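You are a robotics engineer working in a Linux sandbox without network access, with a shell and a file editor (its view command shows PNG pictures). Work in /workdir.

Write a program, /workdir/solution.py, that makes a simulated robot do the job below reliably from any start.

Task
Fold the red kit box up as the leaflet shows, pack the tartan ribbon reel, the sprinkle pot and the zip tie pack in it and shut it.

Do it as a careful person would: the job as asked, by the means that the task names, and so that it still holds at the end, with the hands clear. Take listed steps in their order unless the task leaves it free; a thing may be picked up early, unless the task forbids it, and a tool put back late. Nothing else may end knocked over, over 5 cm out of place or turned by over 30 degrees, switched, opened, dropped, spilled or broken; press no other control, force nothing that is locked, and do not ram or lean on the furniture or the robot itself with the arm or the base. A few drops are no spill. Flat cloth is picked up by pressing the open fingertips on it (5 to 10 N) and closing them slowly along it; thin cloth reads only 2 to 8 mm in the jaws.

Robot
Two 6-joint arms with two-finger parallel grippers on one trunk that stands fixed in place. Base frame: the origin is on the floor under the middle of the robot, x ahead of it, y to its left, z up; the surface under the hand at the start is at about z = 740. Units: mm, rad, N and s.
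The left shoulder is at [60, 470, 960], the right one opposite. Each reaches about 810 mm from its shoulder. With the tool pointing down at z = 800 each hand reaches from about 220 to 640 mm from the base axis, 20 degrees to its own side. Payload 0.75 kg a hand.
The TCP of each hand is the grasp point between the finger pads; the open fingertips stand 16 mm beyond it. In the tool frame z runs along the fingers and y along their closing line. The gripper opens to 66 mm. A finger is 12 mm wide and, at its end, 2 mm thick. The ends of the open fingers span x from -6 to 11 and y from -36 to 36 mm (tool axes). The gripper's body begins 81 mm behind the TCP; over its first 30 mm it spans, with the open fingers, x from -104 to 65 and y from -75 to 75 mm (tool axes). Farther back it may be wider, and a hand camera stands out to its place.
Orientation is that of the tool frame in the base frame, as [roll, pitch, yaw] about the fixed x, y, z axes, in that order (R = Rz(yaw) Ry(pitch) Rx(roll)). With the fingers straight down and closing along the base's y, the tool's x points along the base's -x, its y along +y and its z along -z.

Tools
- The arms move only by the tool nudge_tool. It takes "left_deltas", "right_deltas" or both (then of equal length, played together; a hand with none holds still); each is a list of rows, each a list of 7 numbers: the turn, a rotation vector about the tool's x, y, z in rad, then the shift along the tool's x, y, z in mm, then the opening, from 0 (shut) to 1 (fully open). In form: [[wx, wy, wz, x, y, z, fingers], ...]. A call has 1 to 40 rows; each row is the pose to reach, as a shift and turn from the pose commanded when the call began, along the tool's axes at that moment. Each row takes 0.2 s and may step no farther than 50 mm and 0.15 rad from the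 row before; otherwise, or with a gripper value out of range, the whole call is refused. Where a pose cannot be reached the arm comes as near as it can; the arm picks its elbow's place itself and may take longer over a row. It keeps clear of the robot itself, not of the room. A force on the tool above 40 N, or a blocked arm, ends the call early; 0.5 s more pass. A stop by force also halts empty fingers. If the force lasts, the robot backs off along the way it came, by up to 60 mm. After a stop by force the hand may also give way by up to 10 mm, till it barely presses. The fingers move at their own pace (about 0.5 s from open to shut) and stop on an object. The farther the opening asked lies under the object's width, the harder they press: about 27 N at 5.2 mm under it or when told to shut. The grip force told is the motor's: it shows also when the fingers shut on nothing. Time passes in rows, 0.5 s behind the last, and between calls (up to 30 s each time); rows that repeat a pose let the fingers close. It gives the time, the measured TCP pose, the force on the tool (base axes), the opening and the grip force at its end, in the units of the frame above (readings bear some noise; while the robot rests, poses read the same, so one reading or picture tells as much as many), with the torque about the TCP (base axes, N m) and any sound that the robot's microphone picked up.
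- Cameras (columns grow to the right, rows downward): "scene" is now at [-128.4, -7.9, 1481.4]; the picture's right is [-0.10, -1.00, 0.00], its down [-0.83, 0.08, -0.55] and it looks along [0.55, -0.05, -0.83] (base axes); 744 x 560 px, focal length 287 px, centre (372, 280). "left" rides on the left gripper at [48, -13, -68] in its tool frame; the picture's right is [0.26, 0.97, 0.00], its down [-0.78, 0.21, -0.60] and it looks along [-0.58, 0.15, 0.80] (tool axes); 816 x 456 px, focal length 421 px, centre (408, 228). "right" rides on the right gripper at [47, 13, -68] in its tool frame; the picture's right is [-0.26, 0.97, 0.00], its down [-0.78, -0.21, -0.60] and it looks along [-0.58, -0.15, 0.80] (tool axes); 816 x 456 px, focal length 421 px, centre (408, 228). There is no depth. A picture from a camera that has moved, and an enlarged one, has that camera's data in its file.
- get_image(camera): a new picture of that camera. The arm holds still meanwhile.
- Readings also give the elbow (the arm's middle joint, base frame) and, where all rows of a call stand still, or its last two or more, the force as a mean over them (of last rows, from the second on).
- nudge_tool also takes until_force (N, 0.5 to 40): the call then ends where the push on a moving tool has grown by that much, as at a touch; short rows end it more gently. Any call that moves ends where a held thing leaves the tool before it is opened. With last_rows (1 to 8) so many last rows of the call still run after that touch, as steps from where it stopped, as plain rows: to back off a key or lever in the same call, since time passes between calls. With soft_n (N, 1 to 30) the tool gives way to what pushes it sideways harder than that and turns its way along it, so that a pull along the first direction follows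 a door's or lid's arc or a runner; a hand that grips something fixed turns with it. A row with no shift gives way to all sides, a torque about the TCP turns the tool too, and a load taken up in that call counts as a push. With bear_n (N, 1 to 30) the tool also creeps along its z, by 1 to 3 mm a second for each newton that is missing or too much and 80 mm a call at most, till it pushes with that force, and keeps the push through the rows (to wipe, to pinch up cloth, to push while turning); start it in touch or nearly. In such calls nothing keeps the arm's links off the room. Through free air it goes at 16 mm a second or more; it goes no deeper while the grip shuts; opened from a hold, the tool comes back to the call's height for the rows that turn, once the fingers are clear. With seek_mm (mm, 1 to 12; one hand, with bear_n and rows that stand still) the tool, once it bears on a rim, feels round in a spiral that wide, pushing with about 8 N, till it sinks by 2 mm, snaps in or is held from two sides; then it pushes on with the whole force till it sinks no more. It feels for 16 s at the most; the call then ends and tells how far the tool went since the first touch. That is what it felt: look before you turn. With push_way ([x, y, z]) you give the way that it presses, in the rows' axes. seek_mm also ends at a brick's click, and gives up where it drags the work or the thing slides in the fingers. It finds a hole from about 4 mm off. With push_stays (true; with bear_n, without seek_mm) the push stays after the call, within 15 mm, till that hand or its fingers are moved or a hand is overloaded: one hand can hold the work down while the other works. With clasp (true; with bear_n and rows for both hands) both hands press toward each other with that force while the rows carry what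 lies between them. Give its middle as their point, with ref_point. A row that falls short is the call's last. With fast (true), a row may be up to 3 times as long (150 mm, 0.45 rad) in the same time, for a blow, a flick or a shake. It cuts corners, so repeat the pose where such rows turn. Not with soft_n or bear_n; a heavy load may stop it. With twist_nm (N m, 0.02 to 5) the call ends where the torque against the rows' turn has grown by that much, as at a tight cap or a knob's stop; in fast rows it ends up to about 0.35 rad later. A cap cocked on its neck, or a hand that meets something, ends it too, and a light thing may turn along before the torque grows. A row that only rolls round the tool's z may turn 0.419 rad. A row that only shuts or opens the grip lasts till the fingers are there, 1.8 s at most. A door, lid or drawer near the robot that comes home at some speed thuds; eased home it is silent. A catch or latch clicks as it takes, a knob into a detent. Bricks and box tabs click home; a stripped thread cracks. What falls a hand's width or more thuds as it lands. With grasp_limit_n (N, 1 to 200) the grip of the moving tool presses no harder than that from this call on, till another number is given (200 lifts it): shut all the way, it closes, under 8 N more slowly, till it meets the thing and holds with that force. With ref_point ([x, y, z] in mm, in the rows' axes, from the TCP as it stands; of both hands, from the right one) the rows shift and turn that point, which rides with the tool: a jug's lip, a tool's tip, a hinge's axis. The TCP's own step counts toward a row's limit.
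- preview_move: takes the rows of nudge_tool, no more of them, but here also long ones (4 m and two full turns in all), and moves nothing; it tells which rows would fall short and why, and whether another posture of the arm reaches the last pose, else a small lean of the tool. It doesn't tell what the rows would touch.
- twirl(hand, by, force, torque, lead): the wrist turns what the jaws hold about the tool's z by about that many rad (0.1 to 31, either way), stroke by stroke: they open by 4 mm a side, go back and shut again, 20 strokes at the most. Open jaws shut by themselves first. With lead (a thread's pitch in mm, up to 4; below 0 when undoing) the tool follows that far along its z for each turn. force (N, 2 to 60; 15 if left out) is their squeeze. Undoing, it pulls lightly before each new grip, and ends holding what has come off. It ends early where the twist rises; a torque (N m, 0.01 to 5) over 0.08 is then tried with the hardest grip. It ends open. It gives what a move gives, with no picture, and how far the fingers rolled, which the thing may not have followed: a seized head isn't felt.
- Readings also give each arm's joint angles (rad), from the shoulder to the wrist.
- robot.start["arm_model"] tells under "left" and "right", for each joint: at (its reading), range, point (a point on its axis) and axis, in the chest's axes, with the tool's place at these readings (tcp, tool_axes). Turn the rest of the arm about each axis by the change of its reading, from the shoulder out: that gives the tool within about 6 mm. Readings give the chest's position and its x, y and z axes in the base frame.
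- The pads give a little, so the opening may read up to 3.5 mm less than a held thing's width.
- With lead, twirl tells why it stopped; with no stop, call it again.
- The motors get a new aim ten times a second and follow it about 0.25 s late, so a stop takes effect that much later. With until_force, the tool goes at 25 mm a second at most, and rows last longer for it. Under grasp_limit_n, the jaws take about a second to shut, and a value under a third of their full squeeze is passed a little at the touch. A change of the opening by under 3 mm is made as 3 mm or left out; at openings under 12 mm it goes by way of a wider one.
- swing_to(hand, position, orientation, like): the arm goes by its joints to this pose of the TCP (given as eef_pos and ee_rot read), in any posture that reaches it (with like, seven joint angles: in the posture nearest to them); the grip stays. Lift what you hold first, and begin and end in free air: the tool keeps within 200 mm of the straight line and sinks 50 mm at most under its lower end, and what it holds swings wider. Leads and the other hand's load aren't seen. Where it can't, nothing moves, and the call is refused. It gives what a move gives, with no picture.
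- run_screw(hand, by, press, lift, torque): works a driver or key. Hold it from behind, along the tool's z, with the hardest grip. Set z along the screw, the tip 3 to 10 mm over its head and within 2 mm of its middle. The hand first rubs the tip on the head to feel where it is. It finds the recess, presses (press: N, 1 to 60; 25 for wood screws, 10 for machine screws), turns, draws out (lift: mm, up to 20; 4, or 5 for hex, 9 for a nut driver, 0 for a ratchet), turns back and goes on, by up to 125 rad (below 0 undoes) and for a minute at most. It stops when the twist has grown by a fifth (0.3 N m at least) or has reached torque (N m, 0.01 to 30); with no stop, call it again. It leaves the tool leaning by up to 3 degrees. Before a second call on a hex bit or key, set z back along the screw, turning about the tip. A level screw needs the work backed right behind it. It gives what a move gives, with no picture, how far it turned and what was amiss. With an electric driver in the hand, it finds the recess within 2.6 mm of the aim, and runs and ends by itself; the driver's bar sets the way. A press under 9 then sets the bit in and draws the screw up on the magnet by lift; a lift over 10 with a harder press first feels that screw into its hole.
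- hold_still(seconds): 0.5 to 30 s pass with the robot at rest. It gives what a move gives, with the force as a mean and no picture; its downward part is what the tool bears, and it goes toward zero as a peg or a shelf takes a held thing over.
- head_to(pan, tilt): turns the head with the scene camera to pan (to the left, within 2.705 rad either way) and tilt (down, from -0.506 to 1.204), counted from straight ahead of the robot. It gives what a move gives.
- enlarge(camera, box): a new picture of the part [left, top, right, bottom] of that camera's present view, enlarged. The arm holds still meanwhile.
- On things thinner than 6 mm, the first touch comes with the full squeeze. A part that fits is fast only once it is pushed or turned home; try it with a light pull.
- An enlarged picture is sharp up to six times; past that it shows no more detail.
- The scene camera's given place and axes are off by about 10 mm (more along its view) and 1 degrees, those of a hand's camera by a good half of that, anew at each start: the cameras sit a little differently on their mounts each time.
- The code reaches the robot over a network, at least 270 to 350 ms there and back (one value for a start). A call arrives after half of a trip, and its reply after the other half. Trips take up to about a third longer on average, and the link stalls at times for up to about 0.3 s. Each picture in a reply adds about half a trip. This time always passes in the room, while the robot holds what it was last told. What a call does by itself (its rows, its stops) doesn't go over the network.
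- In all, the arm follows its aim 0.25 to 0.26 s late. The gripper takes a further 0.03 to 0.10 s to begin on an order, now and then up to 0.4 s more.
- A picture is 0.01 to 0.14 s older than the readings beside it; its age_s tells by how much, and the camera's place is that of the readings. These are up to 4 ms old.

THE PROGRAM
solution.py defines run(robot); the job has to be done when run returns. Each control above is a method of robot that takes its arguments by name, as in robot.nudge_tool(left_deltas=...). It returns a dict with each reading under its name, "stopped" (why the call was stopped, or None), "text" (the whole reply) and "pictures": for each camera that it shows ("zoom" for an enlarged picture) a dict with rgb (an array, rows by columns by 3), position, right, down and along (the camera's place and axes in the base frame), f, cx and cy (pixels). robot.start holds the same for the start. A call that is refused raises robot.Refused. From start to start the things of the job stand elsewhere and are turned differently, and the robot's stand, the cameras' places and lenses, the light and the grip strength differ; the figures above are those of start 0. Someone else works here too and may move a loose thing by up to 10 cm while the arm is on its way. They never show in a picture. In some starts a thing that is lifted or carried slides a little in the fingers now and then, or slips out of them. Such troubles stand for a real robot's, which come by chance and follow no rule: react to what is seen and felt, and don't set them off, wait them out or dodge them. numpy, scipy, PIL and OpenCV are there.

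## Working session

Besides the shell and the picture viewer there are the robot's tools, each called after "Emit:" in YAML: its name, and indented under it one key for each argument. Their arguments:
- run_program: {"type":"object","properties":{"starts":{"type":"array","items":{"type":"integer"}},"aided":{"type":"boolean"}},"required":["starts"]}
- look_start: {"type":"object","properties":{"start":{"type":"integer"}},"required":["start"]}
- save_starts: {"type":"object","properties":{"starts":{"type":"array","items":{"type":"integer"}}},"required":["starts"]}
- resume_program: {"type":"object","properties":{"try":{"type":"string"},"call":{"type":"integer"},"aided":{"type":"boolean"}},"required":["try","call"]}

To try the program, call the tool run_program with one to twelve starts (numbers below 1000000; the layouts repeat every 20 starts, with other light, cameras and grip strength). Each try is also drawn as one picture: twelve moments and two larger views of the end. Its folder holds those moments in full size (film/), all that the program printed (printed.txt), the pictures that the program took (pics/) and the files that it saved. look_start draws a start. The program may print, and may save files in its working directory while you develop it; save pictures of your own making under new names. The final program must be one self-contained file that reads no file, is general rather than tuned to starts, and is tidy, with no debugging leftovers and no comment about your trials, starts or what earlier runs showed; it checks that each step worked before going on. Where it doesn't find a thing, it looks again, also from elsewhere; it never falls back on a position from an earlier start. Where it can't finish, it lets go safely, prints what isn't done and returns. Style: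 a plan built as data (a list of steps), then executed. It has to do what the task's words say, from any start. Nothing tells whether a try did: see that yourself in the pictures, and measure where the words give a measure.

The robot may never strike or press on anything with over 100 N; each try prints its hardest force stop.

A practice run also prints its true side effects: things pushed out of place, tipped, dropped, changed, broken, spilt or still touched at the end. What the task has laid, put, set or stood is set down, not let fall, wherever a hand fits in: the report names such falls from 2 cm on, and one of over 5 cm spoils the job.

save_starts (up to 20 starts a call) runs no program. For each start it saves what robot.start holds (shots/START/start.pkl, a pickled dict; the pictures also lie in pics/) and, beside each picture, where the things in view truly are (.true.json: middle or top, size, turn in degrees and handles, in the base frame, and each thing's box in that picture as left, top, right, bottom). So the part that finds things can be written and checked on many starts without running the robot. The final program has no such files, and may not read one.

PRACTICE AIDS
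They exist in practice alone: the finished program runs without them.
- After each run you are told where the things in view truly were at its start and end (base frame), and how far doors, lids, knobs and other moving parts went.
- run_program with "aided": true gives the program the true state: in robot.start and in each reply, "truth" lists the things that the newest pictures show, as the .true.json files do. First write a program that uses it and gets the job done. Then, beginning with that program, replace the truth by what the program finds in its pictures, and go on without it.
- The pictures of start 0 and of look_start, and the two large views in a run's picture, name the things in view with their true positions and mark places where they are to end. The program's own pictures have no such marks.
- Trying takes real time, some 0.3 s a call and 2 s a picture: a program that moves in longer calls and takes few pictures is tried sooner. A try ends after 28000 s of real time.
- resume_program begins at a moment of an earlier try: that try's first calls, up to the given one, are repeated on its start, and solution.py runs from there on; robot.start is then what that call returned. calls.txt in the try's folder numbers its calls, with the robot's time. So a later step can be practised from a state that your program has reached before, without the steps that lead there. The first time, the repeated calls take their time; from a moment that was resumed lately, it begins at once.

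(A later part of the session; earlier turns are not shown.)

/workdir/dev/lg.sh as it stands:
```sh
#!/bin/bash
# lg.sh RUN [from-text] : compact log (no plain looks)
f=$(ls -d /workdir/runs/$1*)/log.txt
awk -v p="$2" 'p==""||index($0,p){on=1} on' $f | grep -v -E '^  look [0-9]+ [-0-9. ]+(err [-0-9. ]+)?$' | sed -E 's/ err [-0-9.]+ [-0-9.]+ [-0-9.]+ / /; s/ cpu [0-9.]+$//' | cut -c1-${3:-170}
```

Emit:
run_program:
  starts: [88,92,99,84,97,80,85,89,83,86]
  aided: true

```text
start 88: the program ran to its end; ended at 956 s after 354 calls; force stops 0; side effects: none; picture: runs/083_start88/film.png
truly, at the start (base frame, mm): red kit box middle [327.0, -245.0, 741.0], turned -177.0 degrees; tartan ribbon reel middle [508.0, 108.0, 756.0], turned 100.0 degrees; red kit box inside top [328.0, -247.0, 743.0], turned -177.0 degrees; sprinkle pot middle [424.0, 93.0, 757.0], turned 100.0 degrees; zip tie pack middle [340.0, 78.0, 754.0], turned 100.0 degrees; red kit box left side middle [449.0, -238.0, 741.0], turned to 0.0 degrees (shut 90.0, open 0.0); red kit box front wall middle [321.0, -118.0, 741.0], turned to -0.0 degrees (shut 90.0, open 0.0); red kit box left front ear middle [442.0, -111.0, 741.0], turned to -0.0 degrees (shut 90.0, open 0.0); red kit box wall top middle [319.0, -89.0, 741.0], turned to -0.0 degrees (shut 90.0, open 0.0); red kit box inner wall middle [317.0, -61.0, 741.0], turned to 0.0 degrees (shut 90.0, open 0.0); red kit box back wall middle [334.0, -372.0, 741.0], turned to -0.0 degrees (shut 90.0, open 0.0); red kit box right side middle [205.0, -252.0, 741.0], turned to 0.0 degrees (shut 90.0, open 0.0); trims tray middle [419.0, 92.0, 746.0], turned 100.0 degrees; red kit box left back ear middle [456.0, -365.0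, 741.0], turned to 0.0 degrees (shut 90.0, open 0.0); leaflet middle [652.0, -277.0, 873.0], turned -84.0 degrees; red kit box right back ear middle [213.0, -378.0, 741.0], turned to 0.0 degrees (shut 90.0, open 0.0)
truly, at the end (base frame, mm): red kit box middle [355.0, -244.0, 742.0], turned 178.0 degrees; tartan ribbon reel middle [508.0, 108.0, 756.0], turned 100.0 degrees; red kit box inside top [355.0, -246.0, 743.0], turned 178.0 degrees; sprinkle pot middle [424.0, 93.0, 757.0], turned 100.0 degrees; zip tie pack middle [340.0, 78.0, 754.0], turned 100.0 degrees; red kit box lid flap middle [342.0, -611.0, 742.0], turned to 0.0 degrees (shut 90.0, open 0.0); red kit box lid middle [346.0, -493.0, 741.0], turned to -0.0 degrees (shut 90.0, open 0.0); red kit box right lid wing middle [234.0, -493.0, 742.0], turned to 0.0 degrees (shut 90.0, open 0.0); red kit box left lid wing middle [458.0, -501.0, 742.0], turned to 0.1 degrees (shut 90.0, open 0.0); red kit box back wall middle [350.0, -371.0, 742.0], turned to 0.0 degrees (shut 90.0, open 0.0); red kit box right back ear middle [282.0, -343.0, 769.0], turned to 84.5 degrees (shut 90.0, open 0.0); towel middle [430.0, 283.0, 761.0], its own corners [[564.0, 297.0, 742.0], [491.0, 345.0, 741.0], [295.0, 219.0, 763.0], [421.0, 298.0, 783.0]], 21% lying open; red kit box left back ear middle [419.0, -346.0, 766.0], turned to 87.8 degrees (shut 90.0, open 0.0); red t-shirt middle [474.0, -853.0, 772.0], its own corners (two of the hem, then the upper outer ends) [[470.0, -774.0, 741.0], [478.0, -846.0, 741.0], [376.0, -902.0, 741.0], [551.0, -798.0, 741.0]], the middle of its top edge [451.0, -937.0, 745.0], 21% lying open; red kit box right side middle [257.0, -241.0, 767.0], turned to 86.8 degrees (shut 90.0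, open 0.0); red kit box left side middle [451.0, -248.0, 767.0], turned to 91.5 degrees (shut 90.0, open 0.0)
truly, parts that move: red kit box left side turns from 90 (shut) to 0 (open) degrees: 0 at the start, 0 to 162.7 on the way, 91.5 at the end; red kit box front wall turns from 90 (shut) to 0 (open) degrees: -0 at the start, -0.2 to 1 on the way, 0.3 at the end; red kit box left front ear turns from 90 (shut) to 0 (open) degrees: -0 at the start, -78.8 to 142.4 on the way, 84.4 at the end; red kit box wall top turns from 90 (shut) to 0 (open) degrees: -0 at the start, -0.7 to 0.8 on the way, 0.8 at the end; red kit box inner wall turns from 90 (shut) to 0 (open) degrees: 0 at the start, -1.1 to 0.1 on the way, -1.1 at the end; red kit box back wall turns from 90 (shut) to 0 (open) degrees: -0 at the start, -0.1 to -0 on the way, 0 at the end; red kit box right side turns from 90 (shut) to 0 (open) degrees: 0 at the start, 0 to 154.6 on the way, 86.8 at the end; red kit box left back ear turns from 90 (shut) to 0 (open) degrees: 0 at the start, -78.8 to 153.4 on the way, 87.8 at the end
NOT DONE raise the front wall

start 92: the program ran to its end; ended at 1099 s after 394 calls; force stops 0; side effects: none; picture: runs/083_start92/film.png
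truly, at the start (base frame, mm): red kit box middle [331.0, -275.0, 741.0], turned 170.0 degrees; tartan ribbon reel middle [374.0, 95.0, 756.0], turned -92.0 degrees; red kit box inside top [330.0, -276.0, 743.0], turned 170.0 degrees; sprinkle pot middle [458.0, 92.0, 757.0], turned -92.0 degrees; zip tie pack middle [543.0, 89.0, 754.0], turned -92.0 degrees; trims tray middle [463.0, 92.0, 746.0], turned -92.0 degrees; red kit box front wall middle [352.0, -149.0, 741.0], turned to -0.0 degrees (shut 90.0, open 0.0); red kit box left side middle [451.0, -295.0, 741.0], turned to 0.0 degrees (shut 90.0, open 0.0); red kit box wall top middle [357.0, -121.0, 741.0], turned to -0.0 degrees (shut 90.0, open 0.0); red kit box right side middle [210.0, -254.0, 741.0], turned to -0.0 degrees (shut 90.0, open 0.0); red kit box inner wall middle [362.0, -93.0, 741.0], turned to 0.0 degrees (shut 90.0, open 0.0); red kit box left front ear middle [472.0, -169.0, 741.0], turned to -0.0 degrees (shut 90.0, open 0.0); red kit box right front ear middle [232.0, -129.0, 741.0], turned to -0.0 degrees (shut 90.0, open 0.0); red kit box back wall middle [310.0, -400.0, 741.0], turned to -0.0 degrees (shut 90.0, open 0.0); towel middle [480.0, 283.0, 761.0], its own corners [[614.0, 297.0, 742.0], [541.0, 345.0, 741.0], [345.0, 219.0, 763.0], [471.0, 298.0, 783.0]], 21% lying open; red kit box left back ear middle [430.0, -420.0, 741.0], turned to 0.0 degrees (shut 90.0, open 0.0)
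truly, at the end (base frame, mm): red kit box middle [343.0, -101.0, 741.0], turned -179.0 degrees; zip tie pack middle [300.0, -97.0, 753.0], turned -89.0 degrees; towel middle [480.0, 283.0, 761.0], its own corners [[614.0, 297.0, 742.0], [541.0, 345.0, 741.0], [345.0, 219.0, 763.0], [471.0, 298.0, 783.0]], 21% lying open; red t-shirt middle [524.0, -853.0, 772.0], its own corners (two of the hem, then the upper outer ends) [[520.0, -774.0, 741.0], [528.0, -846.0, 741.0], [426.0, -902.0, 741.0], [601.0, -798.0, 741.0]], the middle of its top edge [501.0, -937.0, 745.0], 21% lying open; red kit box back wall middle [345.0, -204.0, 767.0], turned to 87.6 degrees (shut 90.0, open 0.0); red kit box left back ear middle [413.0, -199.0, 767.0], turned to 89.5 degrees (shut 90.0, open 0.0)
truly, parts that move: red kit box front wall turns from 90 (shut) to 0 (open) degrees: -0 at the start, -0 to 90.5 on the way, 89.4 at the end; red kit box left side turns from 90 (shut) to 0 (open) degrees: 0 at the start, 0 to 162.6 on the way, 90.1 at the end; red kit box wall top turns from 90 (shut) to 0 (open) degrees: -0 at the start, -0.1 to 89.7 on the way, 89.2 at the end; red kit box right side turns from 90 (shut) to 0 (open) degrees: -0 at the start, -0 to 153.8 on the way, 90 at the end; red kit box inner wall turns from 90 (shut) to 0 (open) degrees: 0 at the start, -1.6 to 109.9 on the way, 90.1 at the end; red kit box left front ear turns from 90 (shut) to 0 (open) degrees: -0 at the start, -78.8 to 141.4 on the way, 89.6 at the end; red kit box right front ear turns from 90 (shut) to 0 (open) degrees: -0 at the start, -50.9 to 136.7 on the way, 89.6 at the end; red kit box back wall turns from 90 (shut) to 0 (open) degrees: -0 at the start, -0.1 to 90.5 on the way, 87.6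 at the end

start 99: the program ran to its end; ended at 1423 s after 505 calls; force stops 1, the hardest at 40 N; side effects: none; picture: runs/083_start99/film.png
truly, at the start (base frame, mm): red kit box middle [439.0, -287.0, 741.0], turned 179.0 degrees; tartan ribbon reel middle [375.0, 73.0, 756.0], turned -87.0 degrees; red kit box inside top [439.0, -289.0, 743.0], turned 179.0 degrees; sprinkle pot middle [460.0, 77.0, 757.0], turned -87.0 degrees; zip tie pack middle [544.0, 81.0, 754.0], turned -87.0 degrees; trims tray middle [465.0, 77.0, 746.0], turned -87.0 degrees; red kit box inner wall middle [444.0, -103.0, 741.0], turned to 0.0 degrees (shut 90.0, open 0.0); red kit box wall top middle [443.0, -131.0, 741.0], turned to -0.0 degrees (shut 90.0, open 0.0); red kit box right front ear middle [320.0, -156.0, 741.0], turned to -0.0 degrees (shut 90.0, open 0.0); red kit box right side middle [317.0, -284.0, 741.0], turned to 0.0 degrees (shut 90.0, open 0.0); red kit box back wall middle [436.0, -414.0, 741.0], turned to -0.0 degrees (shut 90.0, open 0.0); red kit box front wall middle [442.0, -160.0, 741.0], turned to -0.0 degrees (shut 90.0, open 0.0); red kit box right back ear middle [314.0, -411.0, 741.0], turned to 0.0 degrees (shut 90.0, open 0.0); red kit box left side middle [561.0, -290.0, 741.0], turned to 0.0 degrees (shut 90.0, open 0.0); red kit box left back ear middle [558.0, -417.0, 741.0], turned to 0.0 degrees (shut 90.0, open 0.0); leaflet middle [707.0, -277.0, 873.0], turned -90.0 degrees
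truly, at the end (base frame, mm): zip tie pack middle [296.0, -122.0, 753.0], turned -88.0 degrees; towel middle [530.0, 283.0, 761.0], its own corners [[664.0, 297.0, 742.0], [591.0, 345.0, 741.0], [395.0, 219.0, 763.0], [521.0, 298.0, 783.0]], 21% lying open; red kit box back wall middle [345.0, -228.0, 767.0], turned to 87.6 degrees (shut 90.0, open 0.0); red kit box right back ear middle [277.0, -227.0, 767.0], turned to 89.5 degrees (shut 90.0, open 0.0); red kit box left back ear middle [413.0, -221.0, 767.0], turned to 89.5 degrees (shut 90.0, open 0.0); red t-shirt middle [574.0, -853.0, 772.0], its own corners (two of the hem, then the upper outer ends) [[570.0, -774.0, 741.0], [578.0, -846.0, 741.0], [476.0, -902.0, 741.0], [651.0, -798.0, 741.0]], the middle of its top edge [551.0, -937.0, 745.0], 21% lying open
truly, parts that move: red kit box inner wall turns from 90 (shut) to 0 (open) degrees: 0 at the start, -0.8 to 109.7 on the way, 88.3 at the end; red kit box wall top turns from 90 (shut) to 0 (open) degrees: -0 at the start, -0.6 to 91.4 on the way, 91 at the end; red kit box right front ear turns from 90 (shut) to 0 (open) degrees: -0 at the start, -68.3 to 118.1 on the way, 89.6 at the end; red kit box right side turns from 90 (shut) to 0 (open) degrees: 0 at the start, 0 to 159.1 on the way, 90 at the end; red kit box back wall turns from 90 (shut) to 0 (open) degrees: -0 at the start, -0.2 to 90.5 on the way, 87.6 at the end; red kit box front wall turns from 90 (shut) to 0 (open) degrees: -0 at the start, -0 to 90.5 on the way, 89.4 at the end; red kit box right back ear turns from 90 (shut) to 0 (open) degrees: 0 at the start, -68.7 to 104.4 on the way, 89.5 at the end; red kit box left side turns from 90 (shut) to 0 (open) degrees: 0 at the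 start, 0 to 162.6 on the way, 90.1 at the end
Trying to fold the right side: a move ended early (stopped in row 13 (right hand): the force on the tool passed its limit at 40 N (the readings are from after the stop); the commanded pose is now the measured one).
After trying to fold the right side: the box cannot be made out.
Trying to tuck the inner wall in: the hands find no postures for it.

start 84: the program ran to its end; ended at 1044 s after 362 calls; force stops 0; side effects: none; picture: runs/083_start84/film.png
truly, at the start (base frame, mm): red kit box middle [290.0, -155.0, 741.0], turned 166.0 degrees; tartan ribbon reel middle [506.0, 190.0, 756.0], turned 96.0 degrees; red kit box inside top [290.0, -156.0, 743.0], turned 166.0 degrees; sprinkle pot middle [422.0, 181.0, 757.0], turned 96.0 degrees; zip tie pack middle [337.0, 171.0, 754.0], turned 96.0 degrees; red kit box front wall middle [322.0, -31.0, 741.0], turned to -0.0 degrees (shut 90.0, open 0.0); red kit box left side middle [409.0, -185.0, 741.0], turned to 0.0 degrees (shut 90.0, open 0.0); trims tray middle [417.0, 180.0, 746.0], turned 96.0 degrees; red kit box wall top middle [329.0, -3.0, 741.0], turned to -0.0 degrees (shut 90.0, open 0.0); red kit box left front ear middle [440.0, -61.0, 741.0], turned to -0.0 degrees (shut 90.0, open 0.0); red kit box inner wall middle [336.0, 24.0, 741.0], turned to 0.0 degrees (shut 90.0, open 0.0); red kit box back wall middle [259.0, -278.0, 741.0], turned to -0.0 degrees (shut 90.0, open 0.0); red kit box right front ear middle [203.0, -1.0, 741.0], turned to -0.0 degrees (shut 90.0, open 0.0); red kit box left back ear middle [377.0, -308.0, 741.0], turned to 0.0 degrees (shut 90.0, open 0.0); towel middle [430.0, 383.0, 761.0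], its own corners [[564.0, 397.0, 742.0], [491.0, 445.0, 741.0], [295.0, 319.0, 763.0], [421.0, 398.0, 783.0]], 21% lying open; leaflet middle [622.0, -226.0, 873.0], turned -83.0 degrees
truly, at the end (base frame, mm): red kit box middle [360.0, -90.0, 741.0], turned -179.0 degrees; zip tie pack middle [317.0, -86.0, 753.0], turned 91.0 degrees; towel middle [430.0, 383.0, 761.0], its own corners [[564.0, 397.0, 742.0], [491.0, 445.0, 741.0], [295.0, 319.0, 763.0], [421.0, 398.0, 783.0]], 21% lying open; red t-shirt middle [474.0, -753.0, 772.0], its own corners (two of the hem, then the upper outer ends) [[470.0, -674.0, 741.0], [478.0, -746.0, 741.0], [376.0, -802.0, 741.0], [551.0, -698.0, 741.0]], the middle of its top edge [451.0, -837.0, 745.0], 21% lying open; trims tray middle [417.0, 180.0, 746.0], turned 96.0 degrees; red kit box back wall middle [362.0, -193.0, 767.0], turned to 87.7 degrees (shut 90.0, open 0.0); red kit box right back ear middle [294.0, -190.0, 767.0], turned to 89.5 degrees (shut 90.0, open 0.0)
truly, parts that move: red kit box front wall turns from 90 (shut) to 0 (open) degrees: -0 at the start, -0 to 90.5 on the way, 89.4 at the end; red kit box left side turns from 90 (shut) to 0 (open) degrees: 0 at the start, 0 to 162.2 on the way, 89.6 at the end; red kit box wall top turns from 90 (shut) to 0 (open) degrees: -0 at the start, -0.1 to 97.8 on the way, 88.9 at the end; red kit box left front ear turns from 90 (shut) to 0 (open) degrees: -0 at the start, -78.2 to 98.5 on the way, 89.6 at the end; red kit box inner wall turns from 90 (shut) to 0 (open) degrees: 0 at the start, 0 to 109.9 on the way, 90.3 at the end; red kit box back wall turns from 90 (shut) to 0 (open) degrees: -0 at the start, -0.2 to 90.5 on the way, 87.7 at the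 end; red kit box right front ear turns from 90 (shut) to 0 (open) degrees: -0 at the start, -68.2 to 135.1 on the way, 89.6 at the end; red kit box left back ear turns from 90 (shut) to 0 (open) degrees: 0 at the start, -78 to 127.4 on the way, 89.5 at the end

start 97: the program ran to its end; ended at 1108 s after 382 calls; force stops 0; side effects: none; picture: runs/083_start97/film.png
truly, at the start (base frame, mm): red kit box middle [292.0, -130.0, 741.0], turned 151.0 degrees; tartan ribbon reel middle [514.0, 183.0, 756.0], turned 89.0 degrees; red kit box inside top [291.0, -131.0, 743.0], turned 151.0 degrees; sprinkle pot middle [429.0, 185.0, 757.0], turned 89.0 degrees; zip tie pack middle [344.0, 186.0, 754.0], turned 89.0 degrees; trims tray middle [424.0, 185.0, 746.0], turned 89.0 degrees; red kit box front wall middle [355.0, -19.0, 741.0], turned to -0.0 degrees (shut 90.0, open 0.0); red kit box left side middle [399.0, -190.0, 741.0], turned to -0.0 degrees (shut 90.0, open 0.0); red kit box wall top middle [369.0, 6.0, 741.0], turned to -0.0 degrees (shut 90.0, open 0.0); towel middle [430.0, 383.0, 761.0], its own corners [[564.0, 397.0, 742.0], [491.0, 445.0, 741.0], [295.0, 319.0, 763.0], [421.0, 398.0, 783.0]], 21% lying open; red kit box left front ear middle [461.0, -79.0, 741.0], turned to -0.0 degrees (shut 90.0, open 0.0); red kit box right side middle [186.0, -70.0, 741.0], turned to 0.0 degrees (shut 90.0, open 0.0); red kit box inner wall middle [383.0, 31.0, 741.0], turned to -0.0 degrees (shut 90.0, open 0.0); red kit box back wall middle [230.0, -241.0, 741.0], turned to -0.0 degrees (shut 90.0, open 0.0); red kit box right front ear middle [248.0, 41.0, 741.0], turned to 0.0 degrees (shut 90.0, open 0.0); red kit box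 left back ear middle [336.0, -300.0, 741.0], turned to 0.0 degrees (shut 90.0, open 0.0)
truly, at the end (base frame, mm): red kit box middle [360.0, -90.0, 741.0], turned -179.0 degrees; zip tie pack middle [321.0, -95.0, 753.0], turned -88.0 degrees; towel middle [430.0, 383.0, 761.0], its own corners [[564.0, 397.0, 742.0], [491.0, 445.0, 741.0], [295.0, 319.0, 763.0], [421.0, 398.0, 783.0]], 21% lying open; red t-shirt middle [474.0, -753.0, 772.0], its own corners (two of the hem, then the upper outer ends) [[470.0, -674.0, 741.0], [478.0, -746.0, 741.0], [376.0, -802.0, 741.0], [551.0, -698.0, 741.0]], the middle of its top edge [451.0, -837.0, 745.0], 21% lying open; trims tray middle [424.0, 185.0, 746.0], turned 89.0 degrees; red kit box back wall middle [362.0, -192.0, 767.0], turned to 87.7 degrees (shut 90.0, open 0.0)
truly, parts that move: red kit box front wall turns from 90 (shut) to 0 (open) degrees: -0 at the start, -0 to 90.5 on the way, 89.4 at the end; red kit box left side turns from 90 (shut) to 0 (open) degrees: -0 at the start, -0 to 162.3 on the way, 89.7 at the end; red kit box wall top turns from 90 (shut) to 0 (open) degrees: -0 at the start, -0.1 to 91.7 on the way, 88.3 at the end; red kit box left front ear turns from 90 (shut) to 0 (open) degrees: -0 at the start, -78.5 to 97.8 on the way, 89.6 at the end; red kit box right side turns from 90 (shut) to 0 (open) degrees: 0 at the start, 0 to 151.9 on the way, 90.1 at the end; red kit box inner wall turns from 90 (shut) to 0 (open) degrees: -0 at the start, -1.6 to 109.8 on the way, 90.9 at the end; red kit box back wall turns from 90 (shut) to 0 (open) degrees: -0 at the start, -0 to 90.5 on the way, 87.7 at the end; red kit box right front ear turns from 90 (shut) to 0 (open) degrees: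 0 at the start, -44.3 to 149 on the way, 89.6 at the end

start 80: the program ran to its end; ended at 1123 s after 384 calls; force stops 0; side effects: none; picture: runs/083_start80/film.png
truly, at the start (base frame, mm): red kit box middle [321.0, -69.0, 741.0], turned 160.0 degrees; tartan ribbon reel middle [605.0, 260.0, 756.0], turned 91.0 degrees; red kit box inside top [321.0, -70.0, 743.0], turned 160.0 degrees; sprinkle pot middle [520.0, 258.0, 757.0], turned 91.0 degrees; zip tie pack middle [435.0, 256.0, 754.0], turned 91.0 degrees; red kit box front wall middle [364.0, 51.0, 741.0], turned to -0.0 degrees (shut 90.0, open 0.0); red kit box left side middle [436.0, -110.0, 741.0], turned to 0.0 degrees (shut 90.0, open 0.0); red kit box wall top middle [374.0, 78.0, 741.0], turned to -0.0 degrees (shut 90.0, open 0.0); red kit box left front ear middle [479.0, 11.0, 741.0], turned to -0.0 degrees (shut 90.0, open 0.0); red kit box right side middle [206.0, -28.0, 741.0], turned to 0.0 degrees (shut 90.0, open 0.0); red kit box inner wall middle [383.0, 105.0, 741.0], turned to 0.0 degrees (shut 90.0, open 0.0); red kit box back wall middle [279.0, -189.0, 741.0], turned to -0.0 degrees (shut 90.0, open 0.0); red kit box right front ear middle [249.0, 92.0, 741.0], turned to -0.0 degrees (shut 90.0, open 0.0); red kit box left back ear middle [394.0, -229.0, 741.0], turned to 0.0 degrees (shut 90.0, open 0.0); trims tray middle [515.0, 258.0, 746.0], turned 91.0 degrees; towel middle [430.0, 433.0, 761.0], its own corners [[564.0, 448.0, 742.0], [491.0, 495.0, 741.0], [295.0, 369.0, 763.0], [420.0, 448.0, 783.0]], 21% lying open
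truly, at the end (base frame, mm): red kit box middle [343.0, -67.0, 741.0], turned -178.0 degrees; tartan ribbon reel middle [365.0, -87.0, 755.0], turned 20.0 degrees; zip tie pack middle [302.0, -68.0, 753.0], turned 92.0 degrees; towel middle [430.0, 433.0, 761.0], its own corners [[564.0, 448.0, 742.0], [491.0, 495.0, 741.0], [295.0, 369.0, 763.0], [420.0, 448.0, 783.0]], 21% lying open; red t-shirt middle [475.0, -703.0, 772.0], its own corners (two of the hem, then the upper outer ends) [[470.0, -624.0, 741.0], [478.0, -696.0, 741.0], [376.0, -752.0, 741.0], [552.0, -648.0, 741.0]], the middle of its top edge [452.0, -787.0, 745.0], 21% lying open; trims tray middle [515.0, 258.0, 746.0], turned 91.0 degrees
truly, parts that move: red kit box front wall turns from 90 (shut) to 0 (open) degrees: -0 at the start, -0 to 90.5 on the way, 89.4 at the end; red kit box left side turns from 90 (shut) to 0 (open) degrees: 0 at the start, 0 to 162.2 on the way, 90.5 at the end; red kit box wall top turns from 90 (shut) to 0 (open) degrees: -0 at the start, -0.1 to 98 on the way, 90.7 at the end; red kit box left front ear turns from 90 (shut) to 0 (open) degrees: -0 at the start, -78.2 to 107.4 on the way, 89.6 at the end; red kit box right side turns from 90 (shut) to 0 (open) degrees: 0 at the start, 0 to 159.4 on the way, 90.3 at the end; red kit box inner wall turns from 90 (shut) to 0 (open) degrees: 0 at the start, -1.5 to 110 on the way, 88.5 at the end; red kit box back wall turns from 90 (shut) to 0 (open) degrees: -0 at the start, -0.1 to 90.6 on the way, 87.7 at the end; red kit box right front ear turns from 90 (shut) to 0 (open) degrees: -0 at the start, -69.2 to 121.3 on the way, 89.6 at the end

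start 85: the program ran to its end; ended at 1463 s after 538 calls; force stops 4, the hardest at 45 N; side effects: none; picture: runs/083_start85/film.png
truly, at the start (base frame, mm): red kit box middle [428.0, -118.0, 741.0], turned -174.0 degrees; tartan ribbon reel middle [328.0, 184.0, 756.0], turned -83.0 degrees; red kit box inside top [429.0, -120.0, 743.0], turned -174.0 degrees; sprinkle pot middle [412.0, 195.0, 757.0], turned -83.0 degrees; zip tie pack middle [497.0, 206.0, 754.0], turned -83.0 degrees; trims tray middle [417.0, 195.0, 746.0], turned -83.0 degrees; red kit box inner wall middle [409.0, 66.0, 741.0], turned to 0.0 degrees (shut 90.0, open 0.0); red kit box wall top middle [412.0, 37.0, 741.0], turned to -0.0 degrees (shut 90.0, open 0.0); red kit box right side middle [307.0, -131.0, 741.0], turned to 0.0 degrees (shut 90.0, open 0.0); red kit box right front ear middle [294.0, -4.0, 741.0], turned to -0.0 degrees (shut 90.0, open 0.0); red kit box front wall middle [415.0, 9.0, 741.0], turned to -0.0 degrees (shut 90.0, open 0.0); red kit box right back ear middle [320.0, -257.0, 741.0], turned to 0.0 degrees (shut 90.0, open 0.0); red kit box left front ear middle [536.0, 22.0, 741.0], turned to -0.0 degrees (shut 90.0, open 0.0); red kit box back wall middle [442.0, -245.0, 741.0], turned to -0.0 degrees (shut 90.0, open 0.0); red kit box left side middle [550.0, -105.0, 741.0], turned to 0.0 degrees (shut 90.0, open 0.0); towel middle [530.0, 383.0, 761.0], its own corners [[664.0, 397.0, 742.0], [591.0, 445.0, 741.0], [395.0, 319.0, 763.0], [521.0, 398.0, 783.0]], 21% lying open
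truly, at the end (base frame, mm): red kit box middle [376.0, -56.0, 741.0], turned 178.0 degrees; tartan ribbon reel middle [408.0, -72.0, 755.0], turned -161.0 degrees; red kit box inside top [376.0, -57.0, 743.0], turned 178.0 degrees; sprinkle pot middle [402.0, -6.0, 756.0], turned -161.0 degrees; zip tie pack middle [333.0, -53.0, 753.0], turned -92.0 degrees; red kit box lid flap middle [365.0, -345.0, 906.0], turned to 50.4 degrees (shut 90.0, open 0.0); red kit box lid middle [368.0, -277.0, 818.0], turned to 32.9 degrees (shut 90.0, open 0.0); towel middle [530.0, 383.0, 761.0], its own corners [[664.0, 397.0, 742.0], [591.0, 445.0, 741.0], [395.0, 319.0, 763.0], [521.0, 398.0, 783.0]], 21% lying open; red kit box right lid wing middle [277.0, -262.0, 835.0], turned to 93.1 degrees (shut 90.0, open 0.0); red kit box left lid wing middle [459.0, -269.0, 835.0], turned to 92.9 degrees (shut 90.0, open 0.0); red t-shirt middle [574.0, -753.0, 772.0], its own corners (two of the hem, then the upper outer ends) [[570.0, -674.0, 741.0], [578.0, -746.0, 741.0], [476.0, -802.0, 741.0], [651.0, -698.0, 741.0]], the middle of its top edge [551.0, -837.0, 745.0], 21% lying open; trims tray middle [417.0, 196.0, 746.0], turned -83.0 degrees
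truly, parts that move: red kit box inner wall turns from 90 (shut) to 0 (open) degrees: 0 at the start, -1.6 to 109.7 on the way, 88.1 at the end; red kit box wall top turns from 90 (shut) to 0 (open) degrees: -0 at the start, -0 to 91.3 on the way, 91.1 at the end; red kit box right side turns from 90 (shut) to 0 (open) degrees: 0 at the start, 0 to 160.4 on the way, 90 at the end; red kit box right front ear turns from 90 (shut) to 0 (open) degrees: -0 at the start, -72.2 to 142.2 on the way, 89.6 at the end; red kit box front wall turns from 90 (shut) to 0 (open) degrees: -0 at the start, -0 to 90.6 on the way, 89.5 at the end; red kit box right back ear turns from 90 (shut) to 0 (open) degrees: 0 at the start, -72.6 to 117.1 on the way, 86.9 at the end; red kit box left front ear turns from 90 (shut) to 0 (open) degrees: -0 at the start, -78.8 to 128.8 on the way, 89.6 at the end; red kit box back wall turns from 90 (shut) to 0 (open) degrees: -0 at the start, -0 to 90.6 on the way, 46.2 at the end
Trying to fold the left back ear: the hands find no postures for it.
Trying to fold the left front ear: the hands find no postures for it.
Trying to shut the lid: a move ended early (stopped in row 9 (right hand): the force on the tool passed its limit at 45 N (the readings are from after the stop); the commanded pose is now the measured one).
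Trying to shut the lid: a move ended early (stopped in row 9 (right hand): the force on the tool passed its limit at 40 N (the readings are from after the stop); the commanded pose is now the measured one).
After trying to shut the lid: the box cannot be made out.
Trying to shut the lid: a move ended early (stopped in row 8 (right hand): the force on the tool passed its limit at 40 N (the readings are from after the stop); the commanded pose is now the measured one).
After trying to shut the lid: the box cannot be made out.
Trying to shut the lid: a move ended early (stopped in row 8 (right hand): the force on the tool passed its limit at 40 N (the readings are from after the stop); the commanded pose is now the measured one).
After trying to shut the lid: the box cannot be made out.
NOT DONE shut the lid

start 89: the program ran to its end; ended at 1061 s after 374 calls; force stops 0; side effects: none; picture: runs/083_start89/film.png
truly, at the start (base frame, mm): red kit box middle [407.0, -102.0, 741.0], turned -148.0 degrees; tartan ribbon reel middle [326.0, 212.0, 756.0], turned -97.0 degrees; red kit box inside top [408.0, -104.0, 743.0], turned -148.0 degrees; sprinkle pot middle [411.0, 201.0, 757.0], turned -97.0 degrees; zip tie pack middle [495.0, 191.0, 754.0], turned -97.0 degrees; red kit box right side middle [304.0, -167.0, 741.0], turned to 0.0 degrees (shut 90.0, open 0.0); red kit box left side middle [511.0, -37.0, 741.0], turned to 0.0 degrees (shut 90.0, open 0.0); red kit box front wall middle [340.0, 5.0, 741.0], turned to -0.0 degrees (shut 90.0, open 0.0); red kit box back wall middle [475.0, -210.0, 741.0], turned to -0.0 degrees (shut 90.0, open 0.0); trims tray middle [415.0, 201.0, 746.0], turned -97.0 degrees; red kit box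 wall top middle [324.0, 30.0, 741.0], turned to -0.0 degrees (shut 90.0, open 0.0); red kit box right front ear middle [236.0, -59.0, 741.0], turned to -0.0 degrees (shut 90.0, open 0.0); red kit box right back ear middle [372.0, -275.0, 741.0], turned to 0.0 degrees (shut 90.0, open 0.0); red kit box left front ear middle [443.0, 70.0, 741.0], turned to -0.0 degrees (shut 90.0, open 0.0); red kit box left back ear middle [578.0, -145.0, 741.0], turned to 0.0 degrees (shut 90.0, open 0.0); red kit box inner wall middle [309.0, 54.0, 741.0], turned to 0.0 degrees (shut 90.0, open 0.0)
truly, at the end (base frame, mm): red kit box middle [330.0, -69.0, 741.0], turned -178.0 degrees; tartan ribbon reel middle [361.0, -88.0, 755.0], turned -175.0 degrees; zip tie pack middle [288.0, -67.0, 753.0], turned -88.0 degrees; towel middle [530.0, 383.0, 761.0], its own corners [[664.0, 397.0, 742.0], [591.0, 445.0, 741.0], [395.0, 319.0, 763.0], [521.0, 398.0, 783.0]], 21% lying open; red t-shirt middle [574.0, -753.0, 772.0], its own corners (two of the hem, then the upper outer ends) [[570.0, -674.0, 741.0], [578.0, -746.0, 741.0], [476.0, -802.0, 741.0], [651.0, -698.0, 741.0]], the middle of its top edge [551.0, -837.0, 745.0], 21% lying open; trims tray middle [416.0, 201.0, 746.0], turned -97.0 degrees
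truly, parts that move: red kit box right side turns from 90 (shut) to 0 (open) degrees: 0 at the start, 0 to 159.4 on the way, 90 at the end; red kit box left side turns from 90 (shut) to 0 (open) degrees: 0 at the start, 0 to 162.1 on the way, 90.5 at the end; red kit box front wall turns from 90 (shut) to 0 (open) degrees: -0 at the start, -0 to 90.7 on the way, 89.5 at the end; red kit box back wall turns from 90 (shut) to 0 (open) degrees: -0 at the start, -0 to 90.5 on the way, 87.7 at the end; red kit box wall top turns from 90 (shut) to 0 (open) degrees: -0 at the start, -0.1 to 86.8 on the way, 86.7 at the end; red kit box right front ear turns from 90 (shut) to 0 (open) degrees: -0 at the start, -69 to 142 on the way, 89.6 at the end; red kit box right back ear turns from 90 (shut) to 0 (open) degrees: 0 at the start, -69.5 to 139.1 on the way, 89.5 at the end; red kit box left front ear turns from 90 (shut) to 0 (open) degrees: -0 at the start, -77.9 to 103.1 on the way, 89.6 at the end

start 83: the program ran to its end; ended at 1083 s after 377 calls; force stops 0; side effects: none; picture: runs/083_start83/film.png
truly, at the start (base frame, mm): red kit box middle [358.0, -177.0, 741.0], turned 163.0 degrees; tartan ribbon reel middle [312.0, 148.0, 756.0], turned -91.0 degrees; red kit box inside top [358.0, -179.0, 743.0], turned 163.0 degrees; sprinkle pot middle [397.0, 147.0, 757.0], turned -91.0 degrees; zip tie pack middle [482.0, 145.0, 754.0], turned -91.0 degrees; trims tray middle [402.0, 147.0, 746.0], turned -91.0 degrees; red kit box inner wall middle [413.0, -1.0, 741.0], turned to 0.0 degrees (shut 90.0, open 0.0); red kit box right front ear middle [280.0, -20.0, 741.0], turned to -0.0 degrees (shut 90.0, open 0.0); red kit box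 wall top middle [405.0, -28.0, 741.0], turned to -0.0 degrees (shut 90.0, open 0.0); red kit box front wall middle [396.0, -56.0, 741.0], turned to -0.0 degrees (shut 90.0, open 0.0); red kit box right side middle [242.0, -141.0, 741.0], turned to 0.0 degrees (shut 90.0, open 0.0); red kit box back wall middle [321.0, -299.0, 741.0], turned to -0.0 degrees (shut 90.0, open 0.0); red kit box right back ear middle [204.0, -263.0, 741.0], turned to 0.0 degrees (shut 90.0, open 0.0); red kit box left side middle [475.0, -214.0, 741.0], turned to 0.0 degrees (shut 90.0, open 0.0); towel middle [480.0, 333.0, 761.0], its own corners [[614.0, 347.0, 742.0], [541.0, 395.0, 741.0], [345.0, 269.0, 763.0], [471.0, 348.0, 783.0]], 21% lying open; red kit box left front ear middle [513.0, -92.0, 741.0], turned to -0.0 degrees (shut 90.0, open 0.0)
truly, at the end (base frame, mm): red kit box middle [360.0, -85.0, 741.0], turned -179.0 degrees; tartan ribbon reel middle [392.0, -97.0, 755.0], turned -159.0 degrees; zip tie pack middle [316.0, -83.0, 753.0], turned -89.0 degrees; towel middle [480.0, 333.0, 761.0], its own corners [[614.0, 347.0, 742.0], [541.0, 395.0, 741.0], [345.0, 269.0, 763.0], [471.0, 348.0, 783.0]], 21% lying open; red t-shirt middle [524.0, -803.0, 772.0], its own corners (two of the hem, then the upper outer ends) [[520.0, -724.0, 741.0], [528.0, -796.0, 741.0], [426.0, -852.0, 741.0], [601.0, -748.0, 741.0]], the middle of its top edge [501.0, -887.0, 745.0], 21% lying open; trims tray middle [402.0, 147.0, 746.0], turned -91.0 degrees; red kit box back wall middle [360.0, -188.0, 767.0], turned to 87.7 degrees (shut 90.0, open 0.0); red kit box right back ear middle [293.0, -184.0, 767.0], turned to 89.5 degrees (shut 90.0, open 0.0)
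truly, parts that move: red kit box inner wall turns from 90 (shut) to 0 (open) degrees: 0 at the start, -1.5 to 109.6 on the way, 88.9 at the end; red kit box right front ear turns from 90 (shut) to 0 (open) degrees: -0 at the start, -63.5 to 137.5 on the way, 89.6 at the end; red kit box wall top turns from 90 (shut) to 0 (open) degrees: -0 at the start, -0.1 to 97.8 on the way, 90.3 at the end; red kit box front wall turns from 90 (shut) to 0 (open) degrees: -0 at the start, -0 to 90.5 on the way, 89.4 at the end; red kit box right side turns from 90 (shut) to 0 (open) degrees: 0 at the start, 0 to 157.6 on the way, 90.1 at the end; red kit box back wall turns from 90 (shut) to 0 (open) degrees: -0 at the start, -0.1 to 90.5 on the way, 87.7 at the end; red kit box right back ear turns from 90 (shut) to 0 (open) degrees: 0 at the start, -63.9 to 144.7 on the way, 89.5 at the end; red kit box left side turns from 90 (shut) to 0 (open) degrees: 0 at the start, 0 to 162.7 on the way, 90.5 at the end

start 86: the program ran to its end; ended at 1030 s after 357 calls; force stops 0; side effects: none; picture: runs/083_start86/film.png
truly, at the start (base frame, mm): red kit box middle [360.0, -143.0, 741.0], turned 159.0 degrees; tartan ribbon reel middle [325.0, 176.0, 756.0], turned -96.0 degrees; red kit box inside top [359.0, -144.0, 743.0], turned 159.0 degrees; sprinkle pot middle [409.0, 167.0, 757.0], turned -96.0 degrees; zip tie pack middle [494.0, 159.0, 754.0], turned -96.0 degrees; red kit box left side middle [474.0, -187.0, 741.0], turned to 0.0 degrees (shut 90.0, open 0.0); red kit box back wall middle [314.0, -262.0, 741.0], turned to -0.0 degrees (shut 90.0, open 0.0); red kit box left back ear middle [428.0, -305.0, 741.0], turned to 0.0 degrees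 (shut 90.0, open 0.0); red kit box right side middle [246.0, -99.0, 741.0], turned to 0.0 degrees (shut 90.0, open 0.0); red kit box front wall middle [406.0, -24.0, 741.0], turned to -0.0 degrees (shut 90.0, open 0.0); red kit box left front ear middle [520.0, -68.0, 741.0], turned to -0.0 degrees (shut 90.0, open 0.0); red kit box wall top middle [416.0, 3.0, 741.0], turned to -0.0 degrees (shut 90.0, open 0.0); trims tray middle [414.0, 167.0, 746.0], turned -96.0 degrees; red kit box inner wall middle [426.0, 29.0, 741.0], turned to 0.0 degrees (shut 90.0, open 0.0); red kit box right front ear middle [292.0, 20.0, 741.0], turned to -0.0 degrees (shut 90.0, open 0.0); red kit box lid middle [271.0, -376.0, 741.0], turned to 0.0 degrees (shut 90.0, open 0.0)
truly, at the end (base frame, mm): red kit box middle [354.0, -85.0, 741.0], turned -179.0 degrees; tartan ribbon reel middle [387.0, -101.0, 755.0], turned -168.0 degrees; zip tie pack middle [319.0, -84.0, 753.0], turned -88.0 degrees; towel middle [430.0, 383.0, 761.0], its own corners [[564.0, 398.0, 742.0], [491.0, 445.0, 741.0], [295.0, 319.0, 763.0], [420.0, 398.0, 783.0]], 21% lying open; red t-shirt middle [475.0, -753.0, 772.0], its own corners (two of the hem, then the upper outer ends) [[470.0, -674.0, 741.0], [478.0, -746.0, 741.0], [376.0, -802.0, 741.0], [552.0, -698.0, 741.0]], the middle of its top edge [452.0, -837.0, 745.0], 21% lying open; trims tray middle [414.0, 167.0, 746.0], turned -96.0 degrees; red kit box back wall middle [355.0, -188.0, 767.0], turned to 87.7 degrees (shut 90.0, open 0.0)
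truly, parts that move: red kit box left side turns from 90 (shut) to 0 (open) degrees: 0 at the start, 0 to 162.7 on the way, 90.5 at the end; red kit box back wall turns from 90 (shut) to 0 (open) degrees: -0 at the start, -0 to 90.5 on the way, 87.7 at the end; red kit box left back ear turns from 90 (shut) to 0 (open) degrees: 0 at the start, -78.8 to 125 on the way, 89.5 at the end; red kit box right side turns from 90 (shut) to 0 (open) degrees: 0 at the start, 0 to 160.2 on the way, 90.1 at the end; red kit box front wall turns from 90 (shut) to 0 (open) degrees: -0 at the start, -0 to 90.5 on the way, 89.4 at the end; red kit box left front ear turns from 90 (shut) to 0 (open) degrees: -0 at the start, -78.8 to 101.7 on the way, 89.6 at the end; red kit box wall top turns from 90 (shut) to 0 (open) degrees: -0 at the start, -0.1 to 90.2 on the way, 89.8 at the end; red kit box inner wall turns from 90 (shut) to 0 (open) degrees: 0 at the start, -1.6 to 109.9 on the way, 89.4 at the end
```

```bash
cd /workdir; bash dev/lg.sh 083_start85 "PACK THE TARTAN" 170 | head -60; awk '/SHUT THE LID try 0/,/SHUT THE LID try 2/' runs/083_start85/detail.txt | grep -E "nudg" | cut -c1-200 | head -16
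```

```text
PACK THE TARTAN RIBBON REEL try 0 call 356 t 1004
  plan 356 l 1.1 None l 3.1 (-32,16)
  spot 360 tartan 334 183 0.0 merit 0.77 err 6.1 -2.2 yaw 0 tilt 0
  look 364 357 -88 182.0 wt=82/90 iw?98/89
  look 368 357 -89 182.1 wt=82/90 iw?98/89
  spot 369 tartan 391 -103 0.0 merit 0.97 err 3.5 -4.6 yaw 0 tilt 0
PACK THE SPRINKLE POT try 0 call 369 t 1041
  plan 369 l 0.3 None l 1.9 (-28,-48)
  spot 372 sprink 418 191 0.0 merit 0.99 err 6.0 -4.1 yaw 0 tilt 0
  look 376 357 -88 182.1 wt=82/90 iw?98/89
  look 380 357 -89 182.0 wt=82/90 iw?98/89
  spot 381 sprink 381 -37 0.0 merit 0.99 err 3.1 -3.0 yaw 0 tilt 0
PACK THE ZIP TIE PACK try 0 call 381 t 1073
  plan 381 l 1.1 None l 3.7 (41,0)
  spot 384 zip ti 504 200 96.6 merit 0.85 err 6.6 -5.6 yaw -0 tilt 0
  look 388 357 -88 182.0 wt=82/90 iw?98/89
  look 392 357 -89 182.0 wt=82/90 iw?98/89
  spot 393 zip ti 316 -87 91.6 merit 0.93 err 3.0 -2.4 yaw -1 tilt 0
SHUT THE LID try 0 call 393 t 1108
  plan 393 r 1.3 None l 0.4 -90
  look 395 357 -88 182.1 wt?82/90 iw?98/89
  look 398 357 -88 182.1 wt=82/90 iw?98/89
  look 402 356 -86 182.4 wt?82/90 iw?98/89 l=68/68
   # 405 ['stopped in row 9 (right hand): the force on the tool passed its limit at 45 N (the readings are from after the stop); the commanded pose is now the measured on
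  !! 405 Trying to shut the lid: a move ended early (stopped in row 9 (right hand): the force on the tool passed its limit at 45 N (the readings are from after the stop);
  look 412 365 -85 180.4 wt=82/90 iw?98/89 bw=49/49 l=42/41 f=40/41
  look 413 365 -85 180.5 wt=82/90 iw?98/89 rw=94/93 lw=96/93
FOLD THE FLAP try 0 call 413 t 1165
  plan 413 r 1.9 None l 0.3 -90
  look 415 365 -84 180.5 wt=82/90 iw?98/89
  look 418 365 -85 180.5 wt=82/90 iw?98/89
  look 425 365 -84 180.8 wt=82/90 iw?98/89 l?42/33 f=74/53
SHUT THE LID try 1 call 425 t 1196
  plan 425 r 1.3 None l 0.3 -90
  look 432 365 -84 180.9 wt=82/90 iw?98/89 l?42/32 f?74/53
  look 435 365 -85 180.9 wt=82/90 iw?98/89 bw?90/10 l?72/32 f?74/53
  look 445 365 -84 181.1 wt=82/91 iw?98/88 bw=7/9 l=33/31 f=52/50
  look 446 365 -83 181.1 wt=82/91 iw?98/88 rw=94/93 lw=94/93
SHUT THE LID try 2 call 446 t 1256
  plan 446 r 1.3 None l 0.3 -90
  look 448 365 -83 181.2 wt=82/91 iw?98/88
  look 451 365 -83 181.2 wt=82/91 iw?98/88
   # 454 ['stopped in row 9 (right hand): the force on the tool passed its limit at 40 N (the readings are from after the stop); the commanded pose is now the measured on
  !! 454 Trying to shut the lid: a move ended early (stopped in row 9 (right hand): the force on the tool passed its limit at 40 N (the readings are from after the stop);
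  look 464 372 -76 180.2 wt=82/91 iw?98/88 bw?7/11 l?33/33 f?52/50
  look 468 372 -76 180.2 wt=82/91 iw?98/88 bw?7/11 l?33/33 f?52/50
  look 472 372 -76 180.2 wt=82/91 iw?98/88 bw?7/11 l?33/33 f?52/50
  look 476 372 -76 180.2 wt=82/91 iw?98/88 bw?7/11 l?33/33 f?52/50
  !! 476 After trying to shut the lid: the box cannot be made out.
SHUT THE LID try 3 call 476 t 1300
  plan 476 r 1.3 None l 0.2 -90
  look 478 372 -76 180.2 wt=82/91 iw?98/88
  look 481 372 -77 180.2 wt=82/91 iw?98/88
   # 484 ['stopped in row 8 (right hand): the force on the tool passed its limit at 40 N (the readings are from after the stop); the commanded pose is now the measured on
  !! 484 Trying to shut the lid: a move ended early (stopped in row 8 (right hand): the force on the tool passed its limit at 40 N (the readings are from after the stop);
  look 494 378 -68 178.9 wt=82/91 iw?98/88 bw?7/11 l?33/33 f?52/50
  look 498 378 -68 178.8 wt=82/91 iw?98/88 bw?7/11 l?33/33 f?52/50
  look 502 378 -68 178.8 wt=82/91 iw?98/88 bw?7/11 l?33/33 f?52/50
  look 506 378 -68 178.8 wt=82/91 iw?98/88 bw?7/11 l?33/33 f?52/50
  !! 506 After trying to shut the lid: the box cannot be made out.
394 nudg t1113 | l16 at 0 -96 76 short -0 2 0 push 0 0 0 F 7 -8 3 gap 40 grip 0.0
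396 nudg t1115 | l1 at -1 -95 76 short 1 1 0 push 0 0 0 F 6 -8 4 gap 40 grip 0.0
397 nudg t1117 | l7 at 0 -95 58 short -0 0 -0 push 0 0 -15 F -6 7 18 gap 40 grip 0.1
399 nudg t1122 | l0 at 1 -95 58 short -1 1 -0 push 0 0 -15 F -4 6 20 gap 40 grip 0.1 | r17 at 0 299 109 short -0 0 2 push 0 0 0 F -1 2 4 gap 0 grip 21.5
400 nudg t1131 | l0 at 1 -96 58 short -1 1 0 push 0 0 -15 F -3 3 21 gap 40 grip 0.1 | r40 at 1 80 133 short -1 -34 -58 push -0 -1 -3 F -3 1 3 gap 0 grip 21.6
401 nudg t1136 | l0 at 1 -96 58 short -1 1 0 push 0 0 -15 F -2 2 19 gap 40 grip 0.0 | r21 at 1 46 77 short -1 -0 -1 push -0 -1 -3 F 10 10 12 gap 0 grip 21.9
403 nudg t1140 | l14 at 1 -125 76 short -1 1 1 push 0 0 0 F 8 -8 2 gap 40 grip 0.0 | r0 at 0 47 74 short -1 1 1 push -0 -1 -3 F 5 4 5 gap 0 grip 22.0
404 nudg t1144 | l13 at 0 -93 56 short -0 5 2 push 0 6 0 F 11 -27 6 gap 40 grip 0.5 | r13 at -0 47 73 short 0 -1 2 push 0 -2 -8 F 5 12 14 gap 0 grip 22.0
405 nudg t1147 | l0 at -3 -91 57 short 3 3 1 push 0 6 0 F -3 3 0 gap 40 grip 0.0 | r9 at -5 45 74 short 5 -3 -13 push -0 -1 -12 F -1 1 2 gap 0 grip 1.3
406 nudg t1149 | l9 at -10 -124 95 short 7 11 1 push 0 0 0 F -8 10 -5 gap 66 grip 0.1
407 nudg t1152 | r9 at -6 77 111 short 1 2 -6 push 0 0 0 F -8 -4 -5 gap 66 grip 0.1
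408 nudg t1157 | l22 at 2 -576 251 short 3 8 -6 push 0 0 0 F -10 1 1 gap 66 grip 0.0
410 nudg t1164 | r25 at 47 472 247 short 1 0 -3 push 0 0 0 F -1 -0 4 gap 66 grip 0.1
414 nudg t1171 | l16 at 1 -95 78 short -1 0 -1 push 0 0 0 F 7 -8 3 gap 40 grip 0.1
416 nudg t1172 | l1 at -0 -93 77 short -0 -1 -0 push 0 0 0 F 5 -6 3 gap 40 grip 0.2
417 nudg t1175 | l7 at 1 -95 57 short -1 -0 0 push 0 0 -15 F -6 4 19 gap 40 grip 0.1
```

```bash
cd /workdir && bash dev/lg.sh 083_start88 "RAISE THE FRONT" 170 | head -24; awk '/RAISE THE FRONT WALL try 0/,/RAISE THE FRONT WALL try 1/' runs/083_start88/detail.txt | grep -E "nudg|look" | cut -c1-200 | head -24; grep calib runs/083_start88/log.txt
```

```text
RAISE THE FRONT WALL try 0 call 204 t 534
  slide 204 371 -248 170.8 -> 345 -246 180.0 ['l(55,-180)', 'r(-55,230)']
  look 209 371 -248 170.8 lbe?101/88
  look 213 362 -245 175.2 lbe?101/88
  slide 214 362 -245 175.2 -> 345 -246 180.0 ['l(55,-180)', 'r(-55,230)']
  look 217 362 -245 175.3 lbe?101/88
  look 221 359 -245 176.3 lbe?101/88
  plan 222 l 10.3 20 r 1.7 (20,30)
  look 224 359 -244 176.3 lbe?101/88
  look 227 359 -244 176.3 lbe?101/88
  look 231 360 -244 176.0 fw=-0/1 wt?0/-0 lbe?101/88
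  look 235 360 -244 176.0 fw=-0/1 wt?0/-1 lbe?101/88
  look 239 360 -244 175.9 fw=-0/1 wt?0/-1 lbe?101/88
  look 240 360 -244 175.9 fw=-0/1 wt?0/-1 lbe?101/88
RAISE THE FRONT WALL try 1 call 240 t 627
  slide 240 360 -244 175.9 -> 345 -246 180.0 ['l(55,-180)', 'r(-55,230)']
  look 244 360 -245 175.9 lbe?101/88
  look 248 357 -245 176.8 lbe?101/88
  plan 249 l 10.2 20 r 1.8 (20,30)
  look 251 357 -245 176.8 lbe?101/88
  look 254 357 -245 176.8 lbe?101/88
  look 258 358 -244 176.7 fw=-0/1 wt?0/-0 lbe?101/88
  look 262 358 -244 176.7 fw=-0/1 wt?0/-0 lbe?101/88
  look 266 358 -245 176.5 fw=-0/1 wt?0/-0 lbe?101/88
205 nudg t538 | l5 at 52 -127 30 short -2 -1 1 push 0 0 0 F -10 9 -9 gap 60 grip 0.0
206 nudg t541 | r13 at 11 135 204 short 1 0 0 push 0 0 0 F -8 -6 1 gap 58 grip 0.1
207 nudg t545 | l15 at 52 -175 25 short -0 -1 -1 push 0 0 0 F -3 3 3 gap 0 grip 19.4
208 nudg t548 | r9 at -58 232 54 short -0 1 -0 push 0 0 0 F -3 -1 3 gap 0 grip 19.0
  look 209 371 -248 170.8 err -2.5 -2.6 -0.4 lbe?101/88
210 nudg t550 | r2 at -58 233 22 short -1 -1 0 push 0 0 0 F -2 -0 5 gap 0 grip 19.3
211 nudg t552 | l6 at 53 -177 4 short -1 1 1 push 0 0 -11 F 4 -5 20 gap 0 grip 19.7 | r6 at -57 233 3 short -2 -0 0 push 0 0 -11 F -5 -1 20 gap 0 grip 19.6
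212 nudg t554 | l6 at 99 -170 5 short 7 7 0 push 0 0 -11 F -12 12 3 gap 0 grip 19.5 | r6 at -66 225 4 short -3 -2 0 push 0 0 -11 F 10 6 19 gap 0 grip 19.3
  look 213 362 -245 175.2 err -2.5 -2.6 -0.3 lbe?101/88
214 nudg t556 | l6 at 78 -177 26 short -1 2 4 push 0 0 0 F -1 2 -6 gap 0 grip 19.4 | r6 at -57 232 30 short 0 -0 -1 push 0 0 0 F 2 -1 -7 gap 0 grip 19.3
215 nudg t560 | l7 at 52 -175 25 short 1 -1 -1 push 0 0 0 F -2 4 3 gap 0 grip 19.6
216 nudg t562 | r5 at -58 233 53 short -1 0 2 push 0 0 0 F 7 1 1 gap 0 grip 19.1
  look 217 362 -245 175.3 err -2.8 -2.4 -0.4 lbe?101/88
218 nudg t564 | r2 at -57 234 22 short -2 0 0 push 0 0 0 F -0 -0 5 gap 0 grip 19.1
219 nudg t566 | l6 at 52 -176 4 short 0 0 0 push 0 0 -11 F -3 7 18 gap 0 grip 19.1 | r6 at -57 233 4 short -2 0 -0 push 0 0 -11 F -2 0 16 gap 0 grip 19.4
220 nudg t567 | l3 at 75 -175 4 short 9 6 0 push 0 0 -11 F -11 11 4 gap 0 grip 18.9 | r3 at -58 231 4 short -3 -1 0 push 0 0 -11 F 9 4 21 gap 0 grip 19.5
  look 221 359 -245 176.3 err -2.7 -2.5 -0.5 lbe?101/88
222 nudg t570 | l6 at 68 -178 27 short -0 2 3 push 0 0 0 F -2 5 -6 gap 0 grip 19.3 | r6 at -57 232 29 short -1 -0 -1 push 0 0 0 F 1 -0 -6 gap 0 grip 18.8
223 nudg t574 | r18 at 18 26 86 short 0 -0 -0 push 0 0 0 F -9 -5 -4 gap 60 grip 0.1
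  look 224 359 -244 176.3 err -2.6 -2.1 -0.4 lbe?101/88
225 nudg t576 | r3 at 19 27 24 short -1 -1 -1 push 0 0 0 F -3 -2 4 gap 60 grip 0.0
226 nudg t578 | r7 at 20 27 3 short -3 -1 1 push 0 0 -15 F 1 2 19 gap 60 grip 0.1
  look 227 359 -244 176.3 err -2.6 -2.4 -0.4 lbe?101/88
228 nudg t582 | l11 at 16 -187 41 short -0 1 2 push 0 0 0 F 5 -8 2 gap 62 grip 0.1 | r0 at 21 27 3 short -2 -1 1 push 0 0 -15 F 2 3 22 gap 60 grip 0.1
  calib 0.60 ('l', [0.1, -0.0, 0.1, 0.8, -0.9, -0.7], [1.2, 0.0, 0.9]) ('r', [-0.9, -0.4, 0.5, 1.7, 1.1, -1.4], [0.5, -0.1, 1.0]) ['platform', 0, 'leaflet', 'tray']
```

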